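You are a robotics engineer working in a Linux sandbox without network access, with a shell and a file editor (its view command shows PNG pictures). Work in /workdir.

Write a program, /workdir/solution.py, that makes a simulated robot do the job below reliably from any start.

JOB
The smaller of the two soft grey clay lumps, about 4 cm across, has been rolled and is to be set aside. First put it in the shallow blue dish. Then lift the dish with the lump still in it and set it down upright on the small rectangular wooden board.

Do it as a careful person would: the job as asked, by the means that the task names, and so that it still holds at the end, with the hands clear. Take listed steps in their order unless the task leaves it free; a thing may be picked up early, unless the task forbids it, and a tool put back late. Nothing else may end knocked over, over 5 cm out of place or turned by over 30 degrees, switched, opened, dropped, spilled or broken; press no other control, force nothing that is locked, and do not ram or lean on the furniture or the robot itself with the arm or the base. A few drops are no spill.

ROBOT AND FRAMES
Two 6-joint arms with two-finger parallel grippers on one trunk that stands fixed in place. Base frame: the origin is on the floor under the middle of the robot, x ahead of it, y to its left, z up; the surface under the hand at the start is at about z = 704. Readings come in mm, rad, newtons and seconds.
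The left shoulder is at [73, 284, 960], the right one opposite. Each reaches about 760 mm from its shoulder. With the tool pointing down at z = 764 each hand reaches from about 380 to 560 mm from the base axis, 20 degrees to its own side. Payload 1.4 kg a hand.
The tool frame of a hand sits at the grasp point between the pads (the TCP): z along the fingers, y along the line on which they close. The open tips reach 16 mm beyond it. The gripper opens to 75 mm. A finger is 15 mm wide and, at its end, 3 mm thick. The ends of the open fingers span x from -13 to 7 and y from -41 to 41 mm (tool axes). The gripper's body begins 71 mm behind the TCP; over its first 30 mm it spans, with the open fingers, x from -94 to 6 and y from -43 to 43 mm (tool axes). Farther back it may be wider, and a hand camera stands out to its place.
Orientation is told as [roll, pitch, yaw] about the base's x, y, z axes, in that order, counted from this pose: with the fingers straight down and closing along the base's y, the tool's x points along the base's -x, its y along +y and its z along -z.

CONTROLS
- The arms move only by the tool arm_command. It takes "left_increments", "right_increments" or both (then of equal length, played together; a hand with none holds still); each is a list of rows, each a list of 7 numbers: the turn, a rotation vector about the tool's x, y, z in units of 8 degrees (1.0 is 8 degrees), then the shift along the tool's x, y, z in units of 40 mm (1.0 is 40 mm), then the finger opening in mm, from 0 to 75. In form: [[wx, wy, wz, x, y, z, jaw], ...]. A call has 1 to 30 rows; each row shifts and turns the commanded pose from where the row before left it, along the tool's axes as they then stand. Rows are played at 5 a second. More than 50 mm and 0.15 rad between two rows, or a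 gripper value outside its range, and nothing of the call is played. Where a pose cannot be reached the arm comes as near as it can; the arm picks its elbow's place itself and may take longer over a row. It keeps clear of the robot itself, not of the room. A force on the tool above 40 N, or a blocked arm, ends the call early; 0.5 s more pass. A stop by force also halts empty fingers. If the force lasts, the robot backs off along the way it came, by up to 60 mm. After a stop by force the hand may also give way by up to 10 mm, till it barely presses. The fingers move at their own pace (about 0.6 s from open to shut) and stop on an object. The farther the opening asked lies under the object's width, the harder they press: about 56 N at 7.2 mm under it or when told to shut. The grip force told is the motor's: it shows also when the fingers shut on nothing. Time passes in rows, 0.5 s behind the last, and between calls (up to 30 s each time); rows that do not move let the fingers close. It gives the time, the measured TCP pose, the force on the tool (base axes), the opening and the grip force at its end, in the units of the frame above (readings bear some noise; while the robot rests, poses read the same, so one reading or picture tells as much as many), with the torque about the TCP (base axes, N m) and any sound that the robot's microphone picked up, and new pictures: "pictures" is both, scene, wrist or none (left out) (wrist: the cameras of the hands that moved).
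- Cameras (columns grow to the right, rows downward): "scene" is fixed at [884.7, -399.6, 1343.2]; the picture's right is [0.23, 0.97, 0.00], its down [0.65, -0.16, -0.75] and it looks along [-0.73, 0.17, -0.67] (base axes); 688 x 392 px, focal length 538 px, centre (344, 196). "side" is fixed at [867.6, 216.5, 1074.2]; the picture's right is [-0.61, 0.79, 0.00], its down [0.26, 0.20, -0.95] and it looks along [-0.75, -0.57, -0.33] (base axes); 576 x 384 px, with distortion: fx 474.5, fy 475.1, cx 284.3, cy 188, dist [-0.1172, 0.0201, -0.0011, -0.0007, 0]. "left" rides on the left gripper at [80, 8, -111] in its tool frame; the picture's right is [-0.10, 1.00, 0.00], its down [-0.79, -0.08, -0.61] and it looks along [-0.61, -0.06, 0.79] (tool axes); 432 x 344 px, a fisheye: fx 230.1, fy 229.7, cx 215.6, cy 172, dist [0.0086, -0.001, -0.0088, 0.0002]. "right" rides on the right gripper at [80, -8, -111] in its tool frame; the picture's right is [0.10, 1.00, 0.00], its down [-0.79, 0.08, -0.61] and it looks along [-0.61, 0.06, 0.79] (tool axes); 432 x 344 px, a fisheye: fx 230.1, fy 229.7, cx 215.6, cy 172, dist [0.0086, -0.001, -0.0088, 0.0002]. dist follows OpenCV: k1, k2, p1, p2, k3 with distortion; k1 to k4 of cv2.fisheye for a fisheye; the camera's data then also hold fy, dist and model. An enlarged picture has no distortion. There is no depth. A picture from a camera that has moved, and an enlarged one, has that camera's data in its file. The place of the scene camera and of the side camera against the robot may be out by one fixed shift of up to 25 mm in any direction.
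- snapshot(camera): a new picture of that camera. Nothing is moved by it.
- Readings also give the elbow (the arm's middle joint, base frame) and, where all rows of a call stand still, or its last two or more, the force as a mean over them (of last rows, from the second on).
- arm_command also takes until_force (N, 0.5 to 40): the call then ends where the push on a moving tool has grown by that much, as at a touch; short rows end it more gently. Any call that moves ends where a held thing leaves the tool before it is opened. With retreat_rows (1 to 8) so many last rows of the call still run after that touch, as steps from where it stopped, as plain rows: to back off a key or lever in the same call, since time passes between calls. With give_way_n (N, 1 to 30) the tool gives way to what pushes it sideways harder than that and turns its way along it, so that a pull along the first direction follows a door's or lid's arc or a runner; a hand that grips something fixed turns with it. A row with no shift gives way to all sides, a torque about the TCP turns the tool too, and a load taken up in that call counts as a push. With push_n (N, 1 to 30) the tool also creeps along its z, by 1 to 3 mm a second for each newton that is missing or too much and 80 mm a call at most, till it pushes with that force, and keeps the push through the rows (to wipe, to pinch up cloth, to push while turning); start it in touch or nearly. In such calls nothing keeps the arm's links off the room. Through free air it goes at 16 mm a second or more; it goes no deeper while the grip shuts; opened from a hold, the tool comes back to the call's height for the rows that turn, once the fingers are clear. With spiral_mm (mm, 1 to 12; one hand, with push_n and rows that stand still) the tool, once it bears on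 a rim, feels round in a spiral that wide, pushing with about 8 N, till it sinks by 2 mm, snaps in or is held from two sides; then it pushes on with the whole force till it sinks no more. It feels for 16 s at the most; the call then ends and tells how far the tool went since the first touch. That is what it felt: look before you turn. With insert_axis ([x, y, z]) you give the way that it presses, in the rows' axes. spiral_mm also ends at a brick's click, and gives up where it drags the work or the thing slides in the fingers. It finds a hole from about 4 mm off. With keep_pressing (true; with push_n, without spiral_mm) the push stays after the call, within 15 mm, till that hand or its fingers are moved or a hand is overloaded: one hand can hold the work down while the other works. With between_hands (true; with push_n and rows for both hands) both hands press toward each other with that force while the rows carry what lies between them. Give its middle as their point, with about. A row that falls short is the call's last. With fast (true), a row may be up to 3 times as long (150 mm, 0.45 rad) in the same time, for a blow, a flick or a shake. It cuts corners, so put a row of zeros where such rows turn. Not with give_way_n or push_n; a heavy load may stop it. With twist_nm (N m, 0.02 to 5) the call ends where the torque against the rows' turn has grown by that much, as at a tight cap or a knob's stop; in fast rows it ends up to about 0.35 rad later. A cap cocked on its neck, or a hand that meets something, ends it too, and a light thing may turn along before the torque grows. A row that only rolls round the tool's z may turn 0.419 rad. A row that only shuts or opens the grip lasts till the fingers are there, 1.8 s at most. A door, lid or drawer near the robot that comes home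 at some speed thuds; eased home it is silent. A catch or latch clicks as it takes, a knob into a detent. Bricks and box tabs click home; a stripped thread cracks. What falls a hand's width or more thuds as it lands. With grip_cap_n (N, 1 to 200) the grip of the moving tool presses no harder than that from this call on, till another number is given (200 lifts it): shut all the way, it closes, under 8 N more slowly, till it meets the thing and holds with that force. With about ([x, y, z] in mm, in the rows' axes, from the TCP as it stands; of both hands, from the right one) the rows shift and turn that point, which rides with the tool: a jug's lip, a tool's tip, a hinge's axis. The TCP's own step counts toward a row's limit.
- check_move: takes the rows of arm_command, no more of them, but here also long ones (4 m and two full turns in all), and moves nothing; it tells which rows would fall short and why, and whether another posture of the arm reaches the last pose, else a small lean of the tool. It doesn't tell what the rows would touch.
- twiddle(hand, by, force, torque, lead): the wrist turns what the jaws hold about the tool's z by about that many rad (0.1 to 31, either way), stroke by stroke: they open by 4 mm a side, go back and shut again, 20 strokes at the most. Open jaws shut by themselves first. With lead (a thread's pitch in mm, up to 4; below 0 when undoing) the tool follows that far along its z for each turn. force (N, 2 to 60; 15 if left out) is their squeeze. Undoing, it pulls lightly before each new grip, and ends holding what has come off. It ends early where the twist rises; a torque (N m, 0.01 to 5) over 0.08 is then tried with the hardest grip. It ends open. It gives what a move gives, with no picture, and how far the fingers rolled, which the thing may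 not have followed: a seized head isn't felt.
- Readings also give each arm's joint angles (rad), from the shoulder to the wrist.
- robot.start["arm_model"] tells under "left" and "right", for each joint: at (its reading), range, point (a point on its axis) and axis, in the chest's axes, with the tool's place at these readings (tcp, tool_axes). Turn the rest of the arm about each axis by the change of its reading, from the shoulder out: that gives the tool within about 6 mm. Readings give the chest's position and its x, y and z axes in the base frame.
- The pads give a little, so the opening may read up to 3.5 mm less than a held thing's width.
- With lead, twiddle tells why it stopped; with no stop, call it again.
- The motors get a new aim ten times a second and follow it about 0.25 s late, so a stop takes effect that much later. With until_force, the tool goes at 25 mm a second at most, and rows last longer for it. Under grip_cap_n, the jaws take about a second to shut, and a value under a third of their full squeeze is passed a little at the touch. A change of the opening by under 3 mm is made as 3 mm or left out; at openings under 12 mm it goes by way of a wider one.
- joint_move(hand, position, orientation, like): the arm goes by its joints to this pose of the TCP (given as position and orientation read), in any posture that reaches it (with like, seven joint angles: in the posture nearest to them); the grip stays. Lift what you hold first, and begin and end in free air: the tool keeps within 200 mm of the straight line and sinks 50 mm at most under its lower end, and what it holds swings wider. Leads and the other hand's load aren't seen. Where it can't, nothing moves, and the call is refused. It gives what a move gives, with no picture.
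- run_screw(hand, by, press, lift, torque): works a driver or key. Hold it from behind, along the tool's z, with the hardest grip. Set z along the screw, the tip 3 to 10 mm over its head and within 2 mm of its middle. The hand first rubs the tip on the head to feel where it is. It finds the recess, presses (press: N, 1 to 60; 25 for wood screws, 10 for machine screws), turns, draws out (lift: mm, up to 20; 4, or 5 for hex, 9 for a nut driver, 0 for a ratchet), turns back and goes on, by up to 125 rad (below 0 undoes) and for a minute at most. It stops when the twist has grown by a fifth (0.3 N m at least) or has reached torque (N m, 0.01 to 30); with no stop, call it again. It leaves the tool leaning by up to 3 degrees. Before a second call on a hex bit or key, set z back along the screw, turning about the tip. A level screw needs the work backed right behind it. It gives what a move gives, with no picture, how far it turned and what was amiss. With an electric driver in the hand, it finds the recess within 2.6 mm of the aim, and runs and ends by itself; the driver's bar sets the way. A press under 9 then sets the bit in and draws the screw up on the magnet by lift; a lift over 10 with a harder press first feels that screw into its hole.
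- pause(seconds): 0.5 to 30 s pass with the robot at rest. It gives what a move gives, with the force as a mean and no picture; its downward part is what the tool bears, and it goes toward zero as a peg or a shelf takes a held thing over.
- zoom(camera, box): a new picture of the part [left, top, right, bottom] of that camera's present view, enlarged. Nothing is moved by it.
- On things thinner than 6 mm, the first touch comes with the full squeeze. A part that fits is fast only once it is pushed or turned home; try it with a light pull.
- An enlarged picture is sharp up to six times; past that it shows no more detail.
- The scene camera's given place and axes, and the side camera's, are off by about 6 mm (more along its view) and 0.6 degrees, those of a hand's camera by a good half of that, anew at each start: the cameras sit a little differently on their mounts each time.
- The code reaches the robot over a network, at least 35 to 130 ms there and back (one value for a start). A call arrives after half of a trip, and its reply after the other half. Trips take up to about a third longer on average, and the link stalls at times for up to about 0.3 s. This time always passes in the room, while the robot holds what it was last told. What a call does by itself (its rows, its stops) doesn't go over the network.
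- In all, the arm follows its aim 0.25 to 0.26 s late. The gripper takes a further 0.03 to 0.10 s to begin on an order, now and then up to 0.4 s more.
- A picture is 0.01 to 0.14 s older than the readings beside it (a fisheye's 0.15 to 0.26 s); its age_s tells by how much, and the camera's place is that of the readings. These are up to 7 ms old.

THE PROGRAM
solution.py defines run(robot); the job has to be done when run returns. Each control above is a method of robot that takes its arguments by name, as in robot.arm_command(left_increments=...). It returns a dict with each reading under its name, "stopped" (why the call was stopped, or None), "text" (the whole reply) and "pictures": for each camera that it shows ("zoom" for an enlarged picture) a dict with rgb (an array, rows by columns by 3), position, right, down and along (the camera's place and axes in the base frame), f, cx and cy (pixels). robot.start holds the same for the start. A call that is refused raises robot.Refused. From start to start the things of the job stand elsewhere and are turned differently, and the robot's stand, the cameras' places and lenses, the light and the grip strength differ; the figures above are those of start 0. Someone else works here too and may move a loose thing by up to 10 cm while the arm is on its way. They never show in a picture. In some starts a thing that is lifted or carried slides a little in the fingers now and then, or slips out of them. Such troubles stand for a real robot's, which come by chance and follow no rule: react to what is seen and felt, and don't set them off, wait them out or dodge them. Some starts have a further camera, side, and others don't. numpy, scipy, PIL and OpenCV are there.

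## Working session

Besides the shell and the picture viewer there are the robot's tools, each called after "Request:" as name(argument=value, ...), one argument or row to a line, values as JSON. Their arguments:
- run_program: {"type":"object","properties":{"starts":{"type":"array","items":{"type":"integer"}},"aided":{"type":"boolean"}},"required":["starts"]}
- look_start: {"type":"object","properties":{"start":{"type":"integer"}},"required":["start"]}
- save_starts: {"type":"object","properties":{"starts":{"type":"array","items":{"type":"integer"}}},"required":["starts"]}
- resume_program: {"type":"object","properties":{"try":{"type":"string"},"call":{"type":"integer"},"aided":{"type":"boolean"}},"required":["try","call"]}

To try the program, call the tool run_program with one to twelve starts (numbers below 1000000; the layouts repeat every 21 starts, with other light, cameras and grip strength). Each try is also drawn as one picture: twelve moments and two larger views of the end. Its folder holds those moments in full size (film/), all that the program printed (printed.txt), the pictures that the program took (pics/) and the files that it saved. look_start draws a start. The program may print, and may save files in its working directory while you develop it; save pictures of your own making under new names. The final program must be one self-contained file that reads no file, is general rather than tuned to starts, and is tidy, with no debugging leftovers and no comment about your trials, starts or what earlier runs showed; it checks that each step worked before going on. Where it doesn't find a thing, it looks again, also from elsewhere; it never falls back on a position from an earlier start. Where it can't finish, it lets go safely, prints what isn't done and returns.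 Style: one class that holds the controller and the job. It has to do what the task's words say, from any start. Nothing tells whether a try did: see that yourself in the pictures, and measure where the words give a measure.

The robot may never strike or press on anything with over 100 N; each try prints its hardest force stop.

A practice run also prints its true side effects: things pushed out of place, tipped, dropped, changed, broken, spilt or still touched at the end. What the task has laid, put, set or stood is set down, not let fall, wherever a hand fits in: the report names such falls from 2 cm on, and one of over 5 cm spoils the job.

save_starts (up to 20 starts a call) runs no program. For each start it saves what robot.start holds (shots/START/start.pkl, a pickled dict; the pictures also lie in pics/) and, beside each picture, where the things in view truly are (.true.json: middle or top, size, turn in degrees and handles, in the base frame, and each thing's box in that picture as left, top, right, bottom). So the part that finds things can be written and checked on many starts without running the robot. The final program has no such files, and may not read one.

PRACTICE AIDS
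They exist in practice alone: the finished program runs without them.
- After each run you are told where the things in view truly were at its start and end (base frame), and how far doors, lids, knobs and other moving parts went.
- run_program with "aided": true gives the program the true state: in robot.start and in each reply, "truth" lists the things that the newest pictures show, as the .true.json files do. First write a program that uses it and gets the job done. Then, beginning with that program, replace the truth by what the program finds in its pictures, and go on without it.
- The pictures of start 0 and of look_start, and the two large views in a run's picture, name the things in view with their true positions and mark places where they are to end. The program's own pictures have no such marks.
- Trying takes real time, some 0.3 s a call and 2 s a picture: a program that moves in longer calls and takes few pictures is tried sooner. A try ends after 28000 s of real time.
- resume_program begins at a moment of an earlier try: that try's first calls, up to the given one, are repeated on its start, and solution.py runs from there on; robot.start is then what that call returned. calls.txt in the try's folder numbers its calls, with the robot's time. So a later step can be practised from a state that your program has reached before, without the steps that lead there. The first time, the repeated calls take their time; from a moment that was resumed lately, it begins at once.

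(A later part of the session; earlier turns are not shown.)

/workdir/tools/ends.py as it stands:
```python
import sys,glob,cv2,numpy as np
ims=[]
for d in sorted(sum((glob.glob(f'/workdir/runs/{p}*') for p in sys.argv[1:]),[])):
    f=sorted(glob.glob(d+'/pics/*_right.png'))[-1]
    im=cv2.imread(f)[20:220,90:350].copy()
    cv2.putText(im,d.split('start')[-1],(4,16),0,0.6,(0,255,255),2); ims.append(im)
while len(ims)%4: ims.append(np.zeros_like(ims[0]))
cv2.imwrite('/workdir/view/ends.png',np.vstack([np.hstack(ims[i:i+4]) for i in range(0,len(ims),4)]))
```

Request:
run_program(
  starts=[1207,5531,18844,40219,77302,131577,268905,390016,512348,777123],
)

```text
start 1207: the program ran to its end; ended at 101 s after 80 calls; force stops 0; side effects: none; picture: runs/015_start1207/film.png
truly, at the start (base frame, mm): small clay lump middle [365.0, -131.0, 714.0]; blue pinch pot middle [463.0, -178.0, 720.0], turned 148.0 degrees; small ware board middle [425.0, -412.0, 708.0], turned -90.0 degrees; crimson paint cap middle [640.0, -443.0, 894.0], turned -90.0 degrees; blue paint tube middle [640.0, -306.0, 813.0], turned -98.0 degrees; neon yellow paint cap middle [672.0, -367.0, 854.0], turned -90.0 degrees; crimson paint bottle middle [640.0, -443.0, 821.0], turned -90.0 degrees; white tissue ball middle [645.0, -242.0, 770.0], turned -90.0 degrees; neon yellow paint bottle middle [672.0, -367.0, 800.0], turned -90.0 degrees
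truly, at the end (base frame, mm): small clay lump middle [427.0, -427.0, 729.0]; blue pinch pot middle [427.0, -419.0, 729.0], turned 121.0 degrees; small ware board middle [425.0, -412.0, 708.0], turned -90.0 degrees; crimson paint cap middle [640.0, -443.0, 894.0], turned -90.0 degrees; crimson paint bottle middle [640.0, -443.0, 821.0], turned -90.0 degrees; neon yellow paint cap middle [672.0, -367.0, 854.0], turned -90.0 degrees; blue paint tube middle [640.0, -306.0, 813.0], turned -98.0 degrees; neon yellow paint bottle middle [672.0, -367.0, 800.0], turned -90.0 degrees; fixative spray button middle [712.0, -444.0, 902.0], slid to -0.0 (shut 0.0, open 3.0); brown jar lid middle [584.0, -643.0, 772.0], turned -90.0 degrees; fixative spray middle [712.0, -444.0, 814.0], turned -98.0 degrees; white tissue ball middle [645.0, -242.0, 770.0], turned -90.0 degrees; brown slip jar middle [584.0, -643.0, 740.0], turned -90.0 degrees; cream slotted lid middle [708.0, -353.0, 732.0], turned -95.0 degrees; purple paint caddy middle [714.0, -311.0, 768.0], turned -90.0 degrees; dark purple paint cap middle [735.0, -280.0, 845.0], turned -90.0 degrees
truly, parts that move: fixative spray button slides from 0 (shut) to 3 (open) mm: -0 at the start, -0 to -0 on the way, -0 at the end
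Done: the dish stands on the board with the lump in it.

start 5531: the program ran to its end; ended at 105 s after 80 calls; force stops 0; side effects: none; picture: runs/015_start5531/film.png
truly, at the start (base frame, mm): small clay lump middle [315.0, -131.0, 714.0]; blue pinch pot middle [440.0, 18.0, 720.0], turned 160.0 degrees; small ware board middle [375.0, -334.0, 708.0], turned -90.0 degrees; blue paint tube middle [590.0, -306.0, 813.0], turned -98.0 degrees; white tissue ball middle [595.0, -242.0, 770.0], turned -90.0 degrees; blue tube's cap middle [590.0, -306.0, 752.0], turned -98.0 degrees; neon yellow paint cap middle [622.0, -367.0, 854.0], turned -90.0 degrees; crimson paint cap middle [590.0, -443.0, 894.0], turned -90.0 degrees; neon yellow paint bottle middle [622.0, -367.0, 800.0], turned -90.0 degrees; black pastel box middle [648.0, -213.0, 770.0], turned -78.0 degrees; crimson paint bottle middle [590.0, -443.0, 821.0], turned -90.0 degrees; dark purple paint cap middle [685.0, -280.0, 845.0], turned -90.0 degrees; lime pencil middle [665.0, -160.0, 803.0], turned 0.0 degrees; glue cap middle [698.0, -218.0, 825.0], turned -90.0 degrees; purple paint caddy middle [664.0, -311.0, 768.0], turned -90.0 degrees; dark purple paint bottle middle [685.0, -280.0, 794.0], turned -90.0 degrees
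truly, at the end (base frame, mm): small clay lump middle [383.0, -331.0, 729.0]; blue pinch pot middle [382.0, -334.0, 729.0], turned 127.0 degrees; small ware board middle [375.0, -334.0, 708.0], turned -90.0 degrees; blue paint tube middle [590.0, -306.0, 813.0], turned -98.0 degrees; crimson paint cap middle [590.0, -443.0, 894.0], turned -90.0 degrees; crimson paint bottle middle [590.0, -443.0, 821.0], turned -90.0 degrees; neon yellow paint cap middle [622.0, -367.0, 854.0], turned -90.0 degrees; blue tube's cap middle [590.0, -306.0, 752.0], turned -98.0 degrees; neon yellow paint bottle middle [622.0, -367.0, 800.0], turned -90.0 degrees; white tissue ball middle [595.0, -242.0, 770.0], turned -90.0 degrees; fixative spray middle [662.0, -444.0, 814.0], turned -98.0 degrees; purple paint caddy middle [664.0, -311.0, 768.0], turned -90.0 degrees; dark purple paint cap middle [685.0, -280.0, 845.0], turned -90.0 degrees; black pastel box middle [648.0, -213.0, 770.0], turned -78.0 degrees; cream slotted lid middle [658.0, -353.0, 732.0], turned -95.0 degrees; dark purple paint bottle middle [685.0, -280.0, 794.0], turned -90.0 degrees
truly, parts that move: turntable plate turns from 0 (shut) to 360 (open) degrees: -0 at the start, -0 to -0 on the way, -0 at the end
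Done: the dish stands on the board with the lump in it.

start 18844: the program ran to its end; ended at 106 s after 80 calls; force stops 0; side effects: none; picture: runs/015_start18844/film.png
truly, at the start (base frame, mm): small clay lump middle [265.0, -131.0, 714.0]; blue pinch pot middle [430.0, 9.0, 720.0], turned 29.0 degrees; small ware board middle [325.0, -351.0, 708.0], turned -90.0 degrees; blue paint tube middle [540.0, -306.0, 813.0], turned -98.0 degrees; crimson paint cap middle [540.0, -443.0, 894.0], turned -90.0 degrees; neon yellow paint cap middle [572.0, -367.0, 854.0], turned -90.0 degrees; white tissue ball middle [545.0, -242.0, 770.0], turned -90.0 degrees; crimson paint bottle middle [540.0, -443.0, 821.0], turned -90.0 degrees; neon yellow paint bottle middle [572.0, -367.0, 800.0], turned -90.0 degrees; dark purple paint cap middle [635.0, -280.0, 845.0], turned -90.0 degrees; fixative spray button middle [612.0, -444.0, 902.0], slid to -0.0 (shut 0.0, open 3.0); black pastel box middle [598.0, -213.0, 770.0], turned -78.0 degrees; purple paint caddy middle [614.0, -311.0, 768.0], turned -90.0 degrees; dark purple paint bottle middle [635.0, -280.0, 794.0], turned -90.0 degrees; fixative spray middle [612.0, -444.0, 814.0], turned -98.0 degrees; glue cap middle [648.0, -218.0, 825.0], turned -90.0 degrees
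truly, at the end (base frame, mm): small clay lump middle [321.0, -355.0, 729.0]; blue pinch pot middle [323.0, -356.0, 729.0], turned -27.0 degrees; small ware board middle [325.0, -351.0, 708.0], turned -90.0 degrees; crimson paint cap middle [540.0, -443.0, 894.0], turned -90.0 degrees; blue paint tube middle [540.0, -306.0, 813.0], turned -98.0 degrees; crimson paint bottle middle [540.0, -443.0, 821.0], turned -90.0 degrees; neon yellow paint cap middle [572.0, -367.0, 854.0], turned -90.0 degrees; neon yellow paint bottle middle [572.0, -367.0, 800.0], turned -90.0 degrees; white tissue ball middle [545.0, -242.0, 770.0], turned -90.0 degrees; fixative spray button middle [612.0, -444.0, 902.0], slid to -0.0 (shut 0.0, open 3.0); fixative spray middle [612.0, -444.0, 814.0], turned -98.0 degrees; purple paint caddy middle [614.0, -311.0, 768.0], turned -90.0 degrees; cream slotted lid middle [608.0, -353.0, 732.0], turned -95.0 degrees; dark purple paint cap middle [635.0, -280.0, 845.0], turned -90.0 degrees; dry clay scrap middle [610.0, 391.0, 777.0], turned 135.0 degrees; black pastel box middle [598.0, -213.0, 770.0], turned -78.0 degrees
truly, parts that move: fixative spray button slides from 0 (shut) to 3 (open) mm: -0 at the start, -0 to -0 on the way, -0 at the end; turntable plate turns from 0 (shut) to 360 (open) degrees: -0 at the start, -0 to -0 on the way, -0 at the end
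Done: the dish stands on the board with the lump in it.

start 40219: the program ran to its end; ended at 104 s after 81 calls; force stops 0; side effects: none; picture: runs/015_start40219/film.png
truly, at the start (base frame, mm): small clay lump middle [365.0, -181.0, 714.0]; blue pinch pot middle [462.0, -180.0, 720.0], turned -71.0 degrees; small ware board middle [425.0, -478.0, 708.0], turned -90.0 degrees; blue paint tube middle [640.0, -356.0, 813.0], turned -98.0 degrees; crimson paint cap middle [640.0, -493.0, 894.0], turned -90.0 degrees; neon yellow paint cap middle [672.0, -417.0, 854.0], turned -90.0 degrees; blue tube's cap middle [640.0, -356.0, 752.0], turned -98.0 degrees; white tissue ball middle [645.0, -292.0, 770.0], turned -90.0 degrees; crimson paint bottle middle [640.0, -493.0, 821.0], turned -90.0 degrees; neon yellow paint bottle middle [672.0, -417.0, 800.0], turned -90.0 degrees; black pastel box middle [698.0, -263.0, 770.0], turned -78.0 degrees; fixative spray button middle [712.0, -494.0, 902.0], slid to -0.0 (shut 0.0, open 3.0)
truly, at the end (base frame, mm): small clay lump middle [435.0, -484.0, 729.0]; blue pinch pot middle [429.0, -483.0, 729.0], turned -118.0 degrees; small ware board middle [425.0, -478.0, 708.0], turned -90.0 degrees; crimson paint cap middle [640.0, -493.0, 894.0], turned -90.0 degrees; crimson paint bottle middle [640.0, -493.0, 821.0], turned -90.0 degrees; neon yellow paint cap middle [672.0, -417.0, 854.0], turned -90.0 degrees; blue paint tube middle [640.0, -356.0, 813.0], turned -98.0 degrees; neon yellow paint bottle middle [672.0, -417.0, 800.0], turned -90.0 degrees; brown jar lid middle [584.0, -693.0, 772.0], turned -90.0 degrees; blue tube's cap middle [640.0, -356.0, 752.0], turned -98.0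 degrees; fixative spray button middle [712.0, -494.0, 902.0], slid to -0.0 (shut 0.0, open 3.0); brown slip jar middle [584.0, -693.0, 740.0], turned -90.0 degrees; fixative spray middle [712.0, -494.0, 814.0], turned -98.0 degrees; white tissue ball middle [645.0, -292.0, 770.0], turned -90.0 degrees; cream slotted lid middle [708.0, -403.0, 732.0], turned -95.0 degrees; purple paint caddy middle [714.0, -361.0, 768.0], turned -90.0 degrees
truly, parts that move: fixative spray button slides from 0 (shut) to 3 (open) mm: -0 at the start, -0 to -0 on the way, -0 at the end
Done: the dish stands on the board with the lump in it.

start 77302: the program ran to its end; ended at 105 s after 81 calls; force stops 0; side effects: none; picture: runs/015_start77302/film.png
truly, at the start (base frame, mm): small clay lump middle [315.0, -81.0, 714.0]; blue pinch pot middle [475.0, -53.0, 720.0], turned 75.0 degrees; small ware board middle [375.0, -415.0, 708.0], turned -90.0 degrees; crimson paint cap middle [590.0, -393.0, 894.0], turned -90.0 degrees; blue paint tube middle [590.0, -256.0, 813.0], turned -98.0 degrees; neon yellow paint cap middle [622.0, -317.0, 854.0], turned -90.0 degrees; crimson paint bottle middle [590.0, -393.0, 821.0], turned -90.0 degrees; neon yellow paint bottle middle [622.0, -317.0, 800.0], turned -90.0 degrees; blue tube's cap middle [590.0, -256.0, 752.0], turned -98.0 degrees; white tissue ball middle [595.0, -192.0, 770.0], turned -90.0 degrees; fixative spray button middle [662.0, -394.0, 902.0], slid to -0.0 (shut 0.0, open 3.0); lime pencil middle [665.0, -110.0, 803.0], turned 0.0 degrees; dark purple paint cap middle [685.0, -230.0, 845.0], turned -90.0 degrees; black pastel box middle [648.0, -163.0, 770.0], turned -78.0 degrees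; fixative spray middle [662.0, -394.0, 814.0], turned -98.0 degrees; round yellow sponge middle [690.0, -28.0, 728.0]
truly, at the end (base frame, mm): small clay lump middle [377.0, -416.0, 729.0]; blue pinch pot middle [380.0, -418.0, 729.0], turned 44.0 degrees; small ware board middle [375.0, -415.0, 708.0], turned -90.0 degrees; crimson paint cap middle [590.0, -393.0, 894.0], turned -90.0 degrees; crimson paint bottle middle [590.0, -393.0, 821.0], turned -90.0 degrees; brown jar lid middle [534.0, -593.0, 772.0], turned -90.0 degrees; neon yellow paint cap middle [622.0, -317.0, 854.0], turned -90.0 degrees; brown slip jar middle [534.0, -593.0, 740.0], turned -90.0 degrees; blue paint tube middle [590.0, -256.0, 813.0], turned -98.0 degrees; neon yellow paint bottle middle [622.0, -317.0, 800.0], turned -90.0 degrees; fixative spray button middle [662.0, -394.0, 902.0], slid to -0.0 (shut 0.0, open 3.0); blue tube's cap middle [590.0, -256.0, 752.0], turned -98.0 degrees; fixative spray middle [662.0, -394.0, 814.0], turned -98.0 degrees; white tissue ball middle [595.0, -192.0, 770.0], turned -90.0 degrees; white eraser middle [345.0, -728.0, 710.0], turned 5.0 degrees; cream slotted lid middle [658.0, -303.0, 732.0], turned -95.0 degrees
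truly, parts that move: fixative spray button slides from 0 (shut) to 3 (open) mm: -0 at the start, -0 to -0 on the way, -0 at the end
Done: the dish stands on the board with the lump in it.

start 131577: the program ran to its end; ended at 109 s after 84 calls; force stops 0; side effects: none; picture: runs/015_start131577/film.png
truly, at the start (base frame, mm): small clay lump middle [315.0, -81.0, 714.0]; blue pinch pot middle [450.0, 33.0, 720.0], turned 94.0 degrees; small ware board middle [375.0, -336.0, 708.0], turned -90.0 degrees; crimson paint cap middle [590.0, -393.0, 894.0], turned -90.0 degrees; blue paint tube middle [590.0, -256.0, 813.0], turned -98.0 degrees; neon yellow paint cap middle [622.0, -317.0, 854.0], turned -90.0 degrees; crimson paint bottle middle [590.0, -393.0, 821.0], turned -90.0 degrees; neon yellow paint bottle middle [622.0, -317.0, 800.0], turned -90.0 degrees; blue tube's cap middle [590.0, -256.0, 752.0], turned -98.0 degrees; white tissue ball middle [595.0, -192.0, 770.0], turned -90.0 degrees; fixative spray button middle [662.0, -394.0, 902.0], slid to -0.0 (shut 0.0, open 3.0); dark purple paint cap middle [685.0, -230.0, 845.0], turned -90.0 degrees; fixative spray middle [662.0, -394.0, 814.0], turned -98.0 degrees; purple paint caddy middle [664.0, -261.0, 768.0], turned -90.0 degrees; black pastel box middle [648.0, -163.0, 770.0], turned -78.0 degrees; dark purple paint bottle middle [685.0, -230.0, 794.0], turned -90.0 degrees
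truly, at the end (base frame, mm): small clay lump middle [372.0, -348.0, 729.0]; blue pinch pot middle [376.0, -345.0, 729.0], turned 55.0 degrees; small ware board middle [375.0, -336.0, 708.0], turned -90.0 degrees; crimson paint cap middle [590.0, -393.0, 894.0], turned -90.0 degrees; crimson paint bottle middle [590.0, -393.0, 821.0], turned -90.0 degrees; blue paint tube middle [590.0, -256.0, 813.0], turned -98.0 degrees; neon yellow paint cap middle [622.0, -317.0, 854.0], turned -90.0 degrees; neon yellow paint bottle middle [622.0, -317.0, 800.0], turned -90.0 degrees; blue tube's cap middle [590.0, -256.0, 752.0], turned -98.0 degrees; white tissue ball middle [595.0, -192.0, 770.0], turned -90.0 degrees; fixative spray button middle [662.0, -394.0, 902.0], slid to -0.0 (shut 0.0, open 3.0); fixative spray middle [662.0, -394.0, 814.0], turned -98.0 degrees; brown jar lid middle [534.0, -593.0, 772.0], turned -90.0 degrees; purple paint caddy middle [664.0, -261.0, 768.0], turned -90.0 degrees; cream slotted lid middle [658.0, -303.0, 732.0], turned -95.0 degrees; dark purple paint cap middle [685.0, -230.0, 845.0], turned -90.0 degrees
truly, parts that move: fixative spray button slides from 0 (shut) to 3 (open) mm: -0 at the start, -0 to -0 on the way, -0 at the end; turntable plate turns from 0 (shut) to 360 (open) degrees: -0 at the start, -0 to -0 on the way, -0 at the end
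Done: the dish stands on the board with the lump in it.

start 268905: the program ran to its end; ended at 104 s after 83 calls; force stops 0; side effects: none; picture: runs/015_start268905/film.png
truly, at the start (base frame, mm): small clay lump middle [315.0, -131.0, 714.0]; blue pinch pot middle [436.0, -92.0, 720.0], turned 146.0 degrees; small ware board middle [375.0, -435.0, 708.0], turned -90.0 degrees; crimson paint cap middle [590.0, -443.0, 894.0], turned -90.0 degrees; blue paint tube middle [590.0, -306.0, 813.0], turned -98.0 degrees; neon yellow paint cap middle [622.0, -367.0, 854.0], turned -90.0 degrees; crimson paint bottle middle [590.0, -443.0, 821.0], turned -90.0 degrees; blue tube's cap middle [590.0, -306.0, 752.0], turned -98.0 degrees; white tissue ball middle [595.0, -242.0, 770.0], turned -90.0 degrees; neon yellow paint bottle middle [622.0, -367.0, 800.0], turned -90.0 degrees; fixative spray button middle [662.0, -444.0, 902.0], slid to -0.0 (shut 0.0, open 3.0); dark purple paint cap middle [685.0, -280.0, 845.0], turned -90.0 degrees; black pastel box middle [648.0, -213.0, 770.0], turned -78.0 degrees; fixative spray middle [662.0, -444.0, 814.0], turned -98.0 degrees; purple paint caddy middle [664.0, -311.0, 768.0], turned -90.0 degrees; cream slotted lid middle [658.0, -353.0, 732.0], turned -95.0 degrees
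truly, at the end (base frame, mm): small clay lump middle [378.0, -448.0, 729.0]; blue pinch pot middle [380.0, -440.0, 729.0], turned 105.0 degrees; small ware board middle [375.0, -435.0, 708.0], turned -90.0 degrees; crimson paint cap middle [590.0, -443.0, 894.0], turned -90.0 degrees; crimson paint bottle middle [590.0, -443.0, 821.0], turned -90.0 degrees; neon yellow paint cap middle [622.0, -367.0, 854.0], turned -90.0 degrees; blue paint tube middle [590.0, -306.0, 813.0], turned -98.0 degrees; neon yellow paint bottle middle [622.0, -367.0, 800.0], turned -90.0 degrees; brown jar lid middle [534.0, -643.0, 772.0], turned -90.0 degrees; blue tube's cap middle [590.0, -306.0, 752.0], turned -98.0 degrees; fixative spray button middle [662.0, -444.0, 902.0], slid to -0.0 (shut 0.0, open 3.0); fixative spray middle [662.0, -444.0, 814.0], turned -98.0 degrees; brown slip jar middle [534.0, -643.0, 740.0], turned -90.0 degrees; white tissue ball middle [595.0, -242.0, 770.0], turned -90.0 degrees; cream slotted lid middle [658.0, -353.0, 732.0], turned -95.0 degrees; purple paint caddy middle [664.0, -311.0, 768.0], turned -90.0 degrees
truly, parts that move: fixative spray button slides from 0 (shut) to 3 (open) mm: -0 at the start, -0 to -0 on the way, -0 at the end
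Done: the dish stands on the board with the lump in it.

start 390016: the program ran to its end; ended at 103 s after 78 calls; force stops 0; side effects: none; picture: runs/015_start390016/film.png
truly, at the start (base frame, mm): small clay lump middle [365.0, -181.0, 714.0]; blue pinch pot middle [462.0, -180.0, 720.0], turned -71.0 degrees; small ware board middle [425.0, -478.0, 708.0], turned -90.0 degrees; crimson paint cap middle [640.0, -493.0, 894.0], turned -90.0 degrees; blue paint tube middle [640.0, -356.0, 813.0], turned -98.0 degrees; crimson paint bottle middle [640.0, -493.0, 821.0], turned -90.0 degrees; neon yellow paint cap middle [672.0, -417.0, 854.0], turned -90.0 degrees; white tissue ball middle [645.0, -292.0, 770.0], turned -90.0 degrees; neon yellow paint bottle middle [672.0, -417.0, 800.0], turned -90.0 degrees; fixative spray button middle [712.0, -494.0, 902.0], slid to -0.0 (shut 0.0, open 3.0); dark purple paint cap middle [735.0, -330.0, 845.0], turned -90.0 degrees; fixative spray middle [712.0, -494.0, 814.0], turned -98.0 degrees; black pastel box middle [698.0, -263.0, 770.0], turned -78.0 degrees; purple paint caddy middle [714.0, -361.0, 768.0], turned -90.0 degrees; cream slotted lid middle [708.0, -403.0, 732.0], turned -95.0 degrees; dark purple paint bottle middle [735.0, -330.0, 794.0], turned -90.0 degrees
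truly, at the end (base frame, mm): small clay lump middle [425.0, -468.0, 729.0]; blue pinch pot middle [425.0, -475.0, 729.0], turned -110.0 degrees; small ware board middle [425.0, -478.0, 708.0], turned -90.0 degrees; crimson paint cap middle [640.0, -493.0, 894.0], turned -90.0 degrees; crimson paint bottle middle [640.0, -493.0, 821.0], turned -90.0 degrees; neon yellow paint cap middle [672.0, -417.0, 854.0], turned -90.0 degrees; blue paint tube middle [640.0, -356.0, 813.0], turned -98.0 degrees; neon yellow paint bottle middle [672.0, -417.0, 800.0], turned -90.0 degrees; brown jar lid middle [584.0, -693.0, 772.0], turned -90.0 degrees; fixative spray button middle [712.0, -494.0, 902.0], slid to -0.0 (shut 0.0, open 3.0); brown slip jar middle [584.0, -693.0, 740.0], turned -90.0 degrees; fixative spray middle [712.0, -494.0, 814.0], turned -98.0 degrees; white tissue ball middle [645.0, -292.0, 770.0], turned -90.0 degrees; cream slotted lid middle [708.0, -403.0, 732.0], turned -95.0 degrees; purple paint caddy middle [714.0, -361.0, 768.0], turned -90.0 degrees; crumpled foil core middle [746.0, -441.0, 778.0], turned -90.0 degrees
truly, parts that move: fixative spray button slides from 0 (shut) to 3 (open) mm: -0 at the start, -0 to -0 on the way, -0 at the end
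Done: the dish stands on the board with the lump in it.

start 512348: the program ran to its end; ended at 98 s after 76 calls; force stops 0; side effects: none; picture: runs/015_start512348/film.png
truly, at the start (base frame, mm): small clay lump middle [315.0, -81.0, 714.0]; blue pinch pot middle [463.0, -23.0, 720.0], turned 42.0 degrees; small ware board middle [375.0, -364.0, 708.0], turned -90.0 degrees; blue paint tube middle [590.0, -256.0, 813.0], turned -98.0 degrees; crimson paint cap middle [590.0, -393.0, 894.0], turned -90.0 degrees; neon yellow paint cap middle [622.0, -317.0, 854.0], turned -90.0 degrees; crimson paint bottle middle [590.0, -393.0, 821.0], turned -90.0 degrees; blue tube's cap middle [590.0, -256.0, 752.0], turned -98.0 degrees; white tissue ball middle [595.0, -192.0, 770.0], turned -90.0 degrees; neon yellow paint bottle middle [622.0, -317.0, 800.0], turned -90.0 degrees; fixative spray button middle [662.0, -394.0, 902.0], slid to -0.0 (shut 0.0, open 3.0); dark purple paint cap middle [685.0, -230.0, 845.0], turned -90.0 degrees; black pastel box middle [648.0, -163.0, 770.0], turned -78.0 degrees; purple paint caddy middle [664.0, -261.0, 768.0], turned -90.0 degrees; fixative spray middle [662.0, -394.0, 814.0], turned -98.0 degrees; dark purple paint bottle middle [685.0, -230.0, 794.0], turned -90.0 degrees
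truly, at the end (base frame, mm): small clay lump middle [381.0, -363.0, 729.0]; blue pinch pot middle [384.0, -365.0, 729.0], turned 17.0 degrees; small ware board middle [375.0, -364.0, 708.0], turned -90.0 degrees; crimson paint cap middle [590.0, -393.0, 894.0], turned -90.0 degrees; crimson paint bottle middle [590.0, -393.0, 821.0], turned -90.0 degrees; blue paint tube middle [590.0, -256.0, 813.0], turned -98.0 degrees; neon yellow paint cap middle [622.0, -317.0, 854.0], turned -90.0 degrees; neon yellow paint bottle middle [622.0, -317.0, 800.0], turned -90.0 degrees; blue tube's cap middle [590.0, -256.0, 752.0], turned -98.0 degrees; fixative spray button middle [662.0, -394.0, 902.0], slid to -0.0 (shut 0.0, open 3.0); brown jar lid middle [534.0, -593.0, 772.0], turned -90.0 degrees; white tissue ball middle [595.0, -192.0, 770.0], turned -90.0 degrees; fixative spray middle [662.0, -394.0, 814.0], turned -98.0 degrees; brown slip jar middle [534.0, -593.0, 740.0], turned -90.0 degrees; cream slotted lid middle [658.0, -303.0, 732.0], turned -95.0 degrees; purple paint caddy middle [664.0, -261.0, 768.0], turned -90.0 degrees
truly, parts that move: fixative spray button slides from 0 (shut) to 3 (open) mm: -0 at the start, -0 to -0 on the way, -0 at the end; turntable plate turns from 0 (shut) to 360 (open) degrees: -0 at the start, -0 to -0 on the way, -0 at the end
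Done: the dish stands on the board with the lump in it.

start 777123: the program ran to its end; ended at 97 s after 74 calls; force stops 0; side effects: none; picture: runs/015_start777123/film.png
truly, at the start (base frame, mm): small clay lump middle [265.0, -181.0, 714.0]; blue pinch pot middle [340.0, -133.0, 720.0], turned 39.0 degrees; small ware board middle [325.0, -484.0, 708.0], turned -90.0 degrees; blue paint tube middle [540.0, -356.0, 813.0], turned -98.0 degrees; crimson paint cap middle [540.0, -493.0, 894.0], turned -90.0 degrees; neon yellow paint cap middle [572.0, -417.0, 854.0], turned -90.0 degrees; crimson paint bottle middle [540.0, -493.0, 821.0], turned -90.0 degrees; white tissue ball middle [545.0, -292.0, 770.0], turned -90.0 degrees; neon yellow paint bottle middle [572.0, -417.0, 800.0], turned -90.0 degrees; fixative spray button middle [612.0, -494.0, 902.0], slid to -0.0 (shut 0.0, open 3.0); dark purple paint cap middle [635.0, -330.0, 845.0], turned -90.0 degrees; black pastel box middle [598.0, -263.0, 770.0], turned -78.0 degrees; purple paint caddy middle [614.0, -361.0, 768.0], turned -90.0 degrees; fixative spray middle [612.0, -494.0, 814.0], turned -98.0 degrees; dark purple paint bottle middle [635.0, -330.0, 794.0], turned -90.0 degrees; cream slotted lid middle [608.0, -403.0, 732.0], turned -95.0 degrees
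truly, at the end (base frame, mm): small clay lump middle [329.0, -487.0, 729.0]; blue pinch pot middle [328.0, -488.0, 729.0], turned -27.0 degrees; small ware board middle [325.0, -484.0, 708.0], turned -90.0 degrees; crimson paint cap middle [540.0, -493.0, 894.0], turned -90.0 degrees; crimson paint bottle middle [540.0, -493.0, 821.0], turned -90.0 degrees; neon yellow paint cap middle [572.0, -417.0, 854.0], turned -90.0 degrees; blue paint tube middle [540.0, -356.0, 813.0], turned -98.0 degrees; neon yellow paint bottle middle [572.0, -417.0, 800.0], turned -90.0 degrees; brown jar lid middle [484.0, -693.0, 772.0], turned -90.0 degrees; fixative spray button middle [612.0, -494.0, 902.0], slid to -0.0 (shut 0.0, open 3.0); brown slip jar middle [484.0, -693.0, 740.0], turned -90.0 degrees; fixative spray middle [612.0, -494.0, 814.0], turned -98.0 degrees; white tissue ball middle [545.0, -292.0, 770.0], turned -90.0 degrees; dry clay scrap middle [610.0, 341.0, 777.0], turned 135.0 degrees; cream slotted lid middle [608.0, -403.0, 732.0], turned -95.0 degrees; dry clay scrap middle [610.0, 324.0, 773.0], turned -155.0 degrees
truly, parts that move: fixative spray button slides from 0 (shut) to 3 (open) mm: -0 at the start, -0 to -0 on the way, -0 at the end
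Done: the dish stands on the board with the lump in it.
```

```bash
cd /workdir && python3 tools/ends.py 015; cmp solution.py dev/final_v1.py && cmp solution.py runs/015_start777123/solution.py && echo "solution.py is the tested file"; grep -h "Trying again\|Not finished\|While letting" runs/01[345]*/printed.txt | sort | uniq -c
```

```text
solution.py is the tested file
      1 Trying again: the arm stopped: stopped in row 10 (right hand): the held thing left the tool; the commanded pose is now the measured one
      1 Trying again: the arm stopped: stopped in row 7 (right hand): the held thing left the tool; the commanded pose is now the measured one
```

View /workdir/view/ends.png

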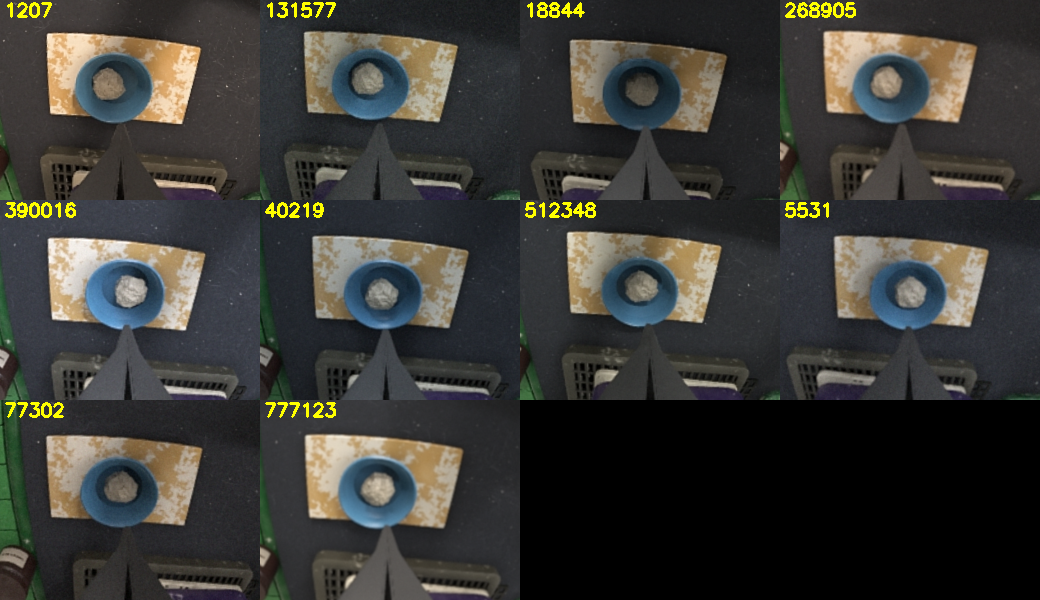

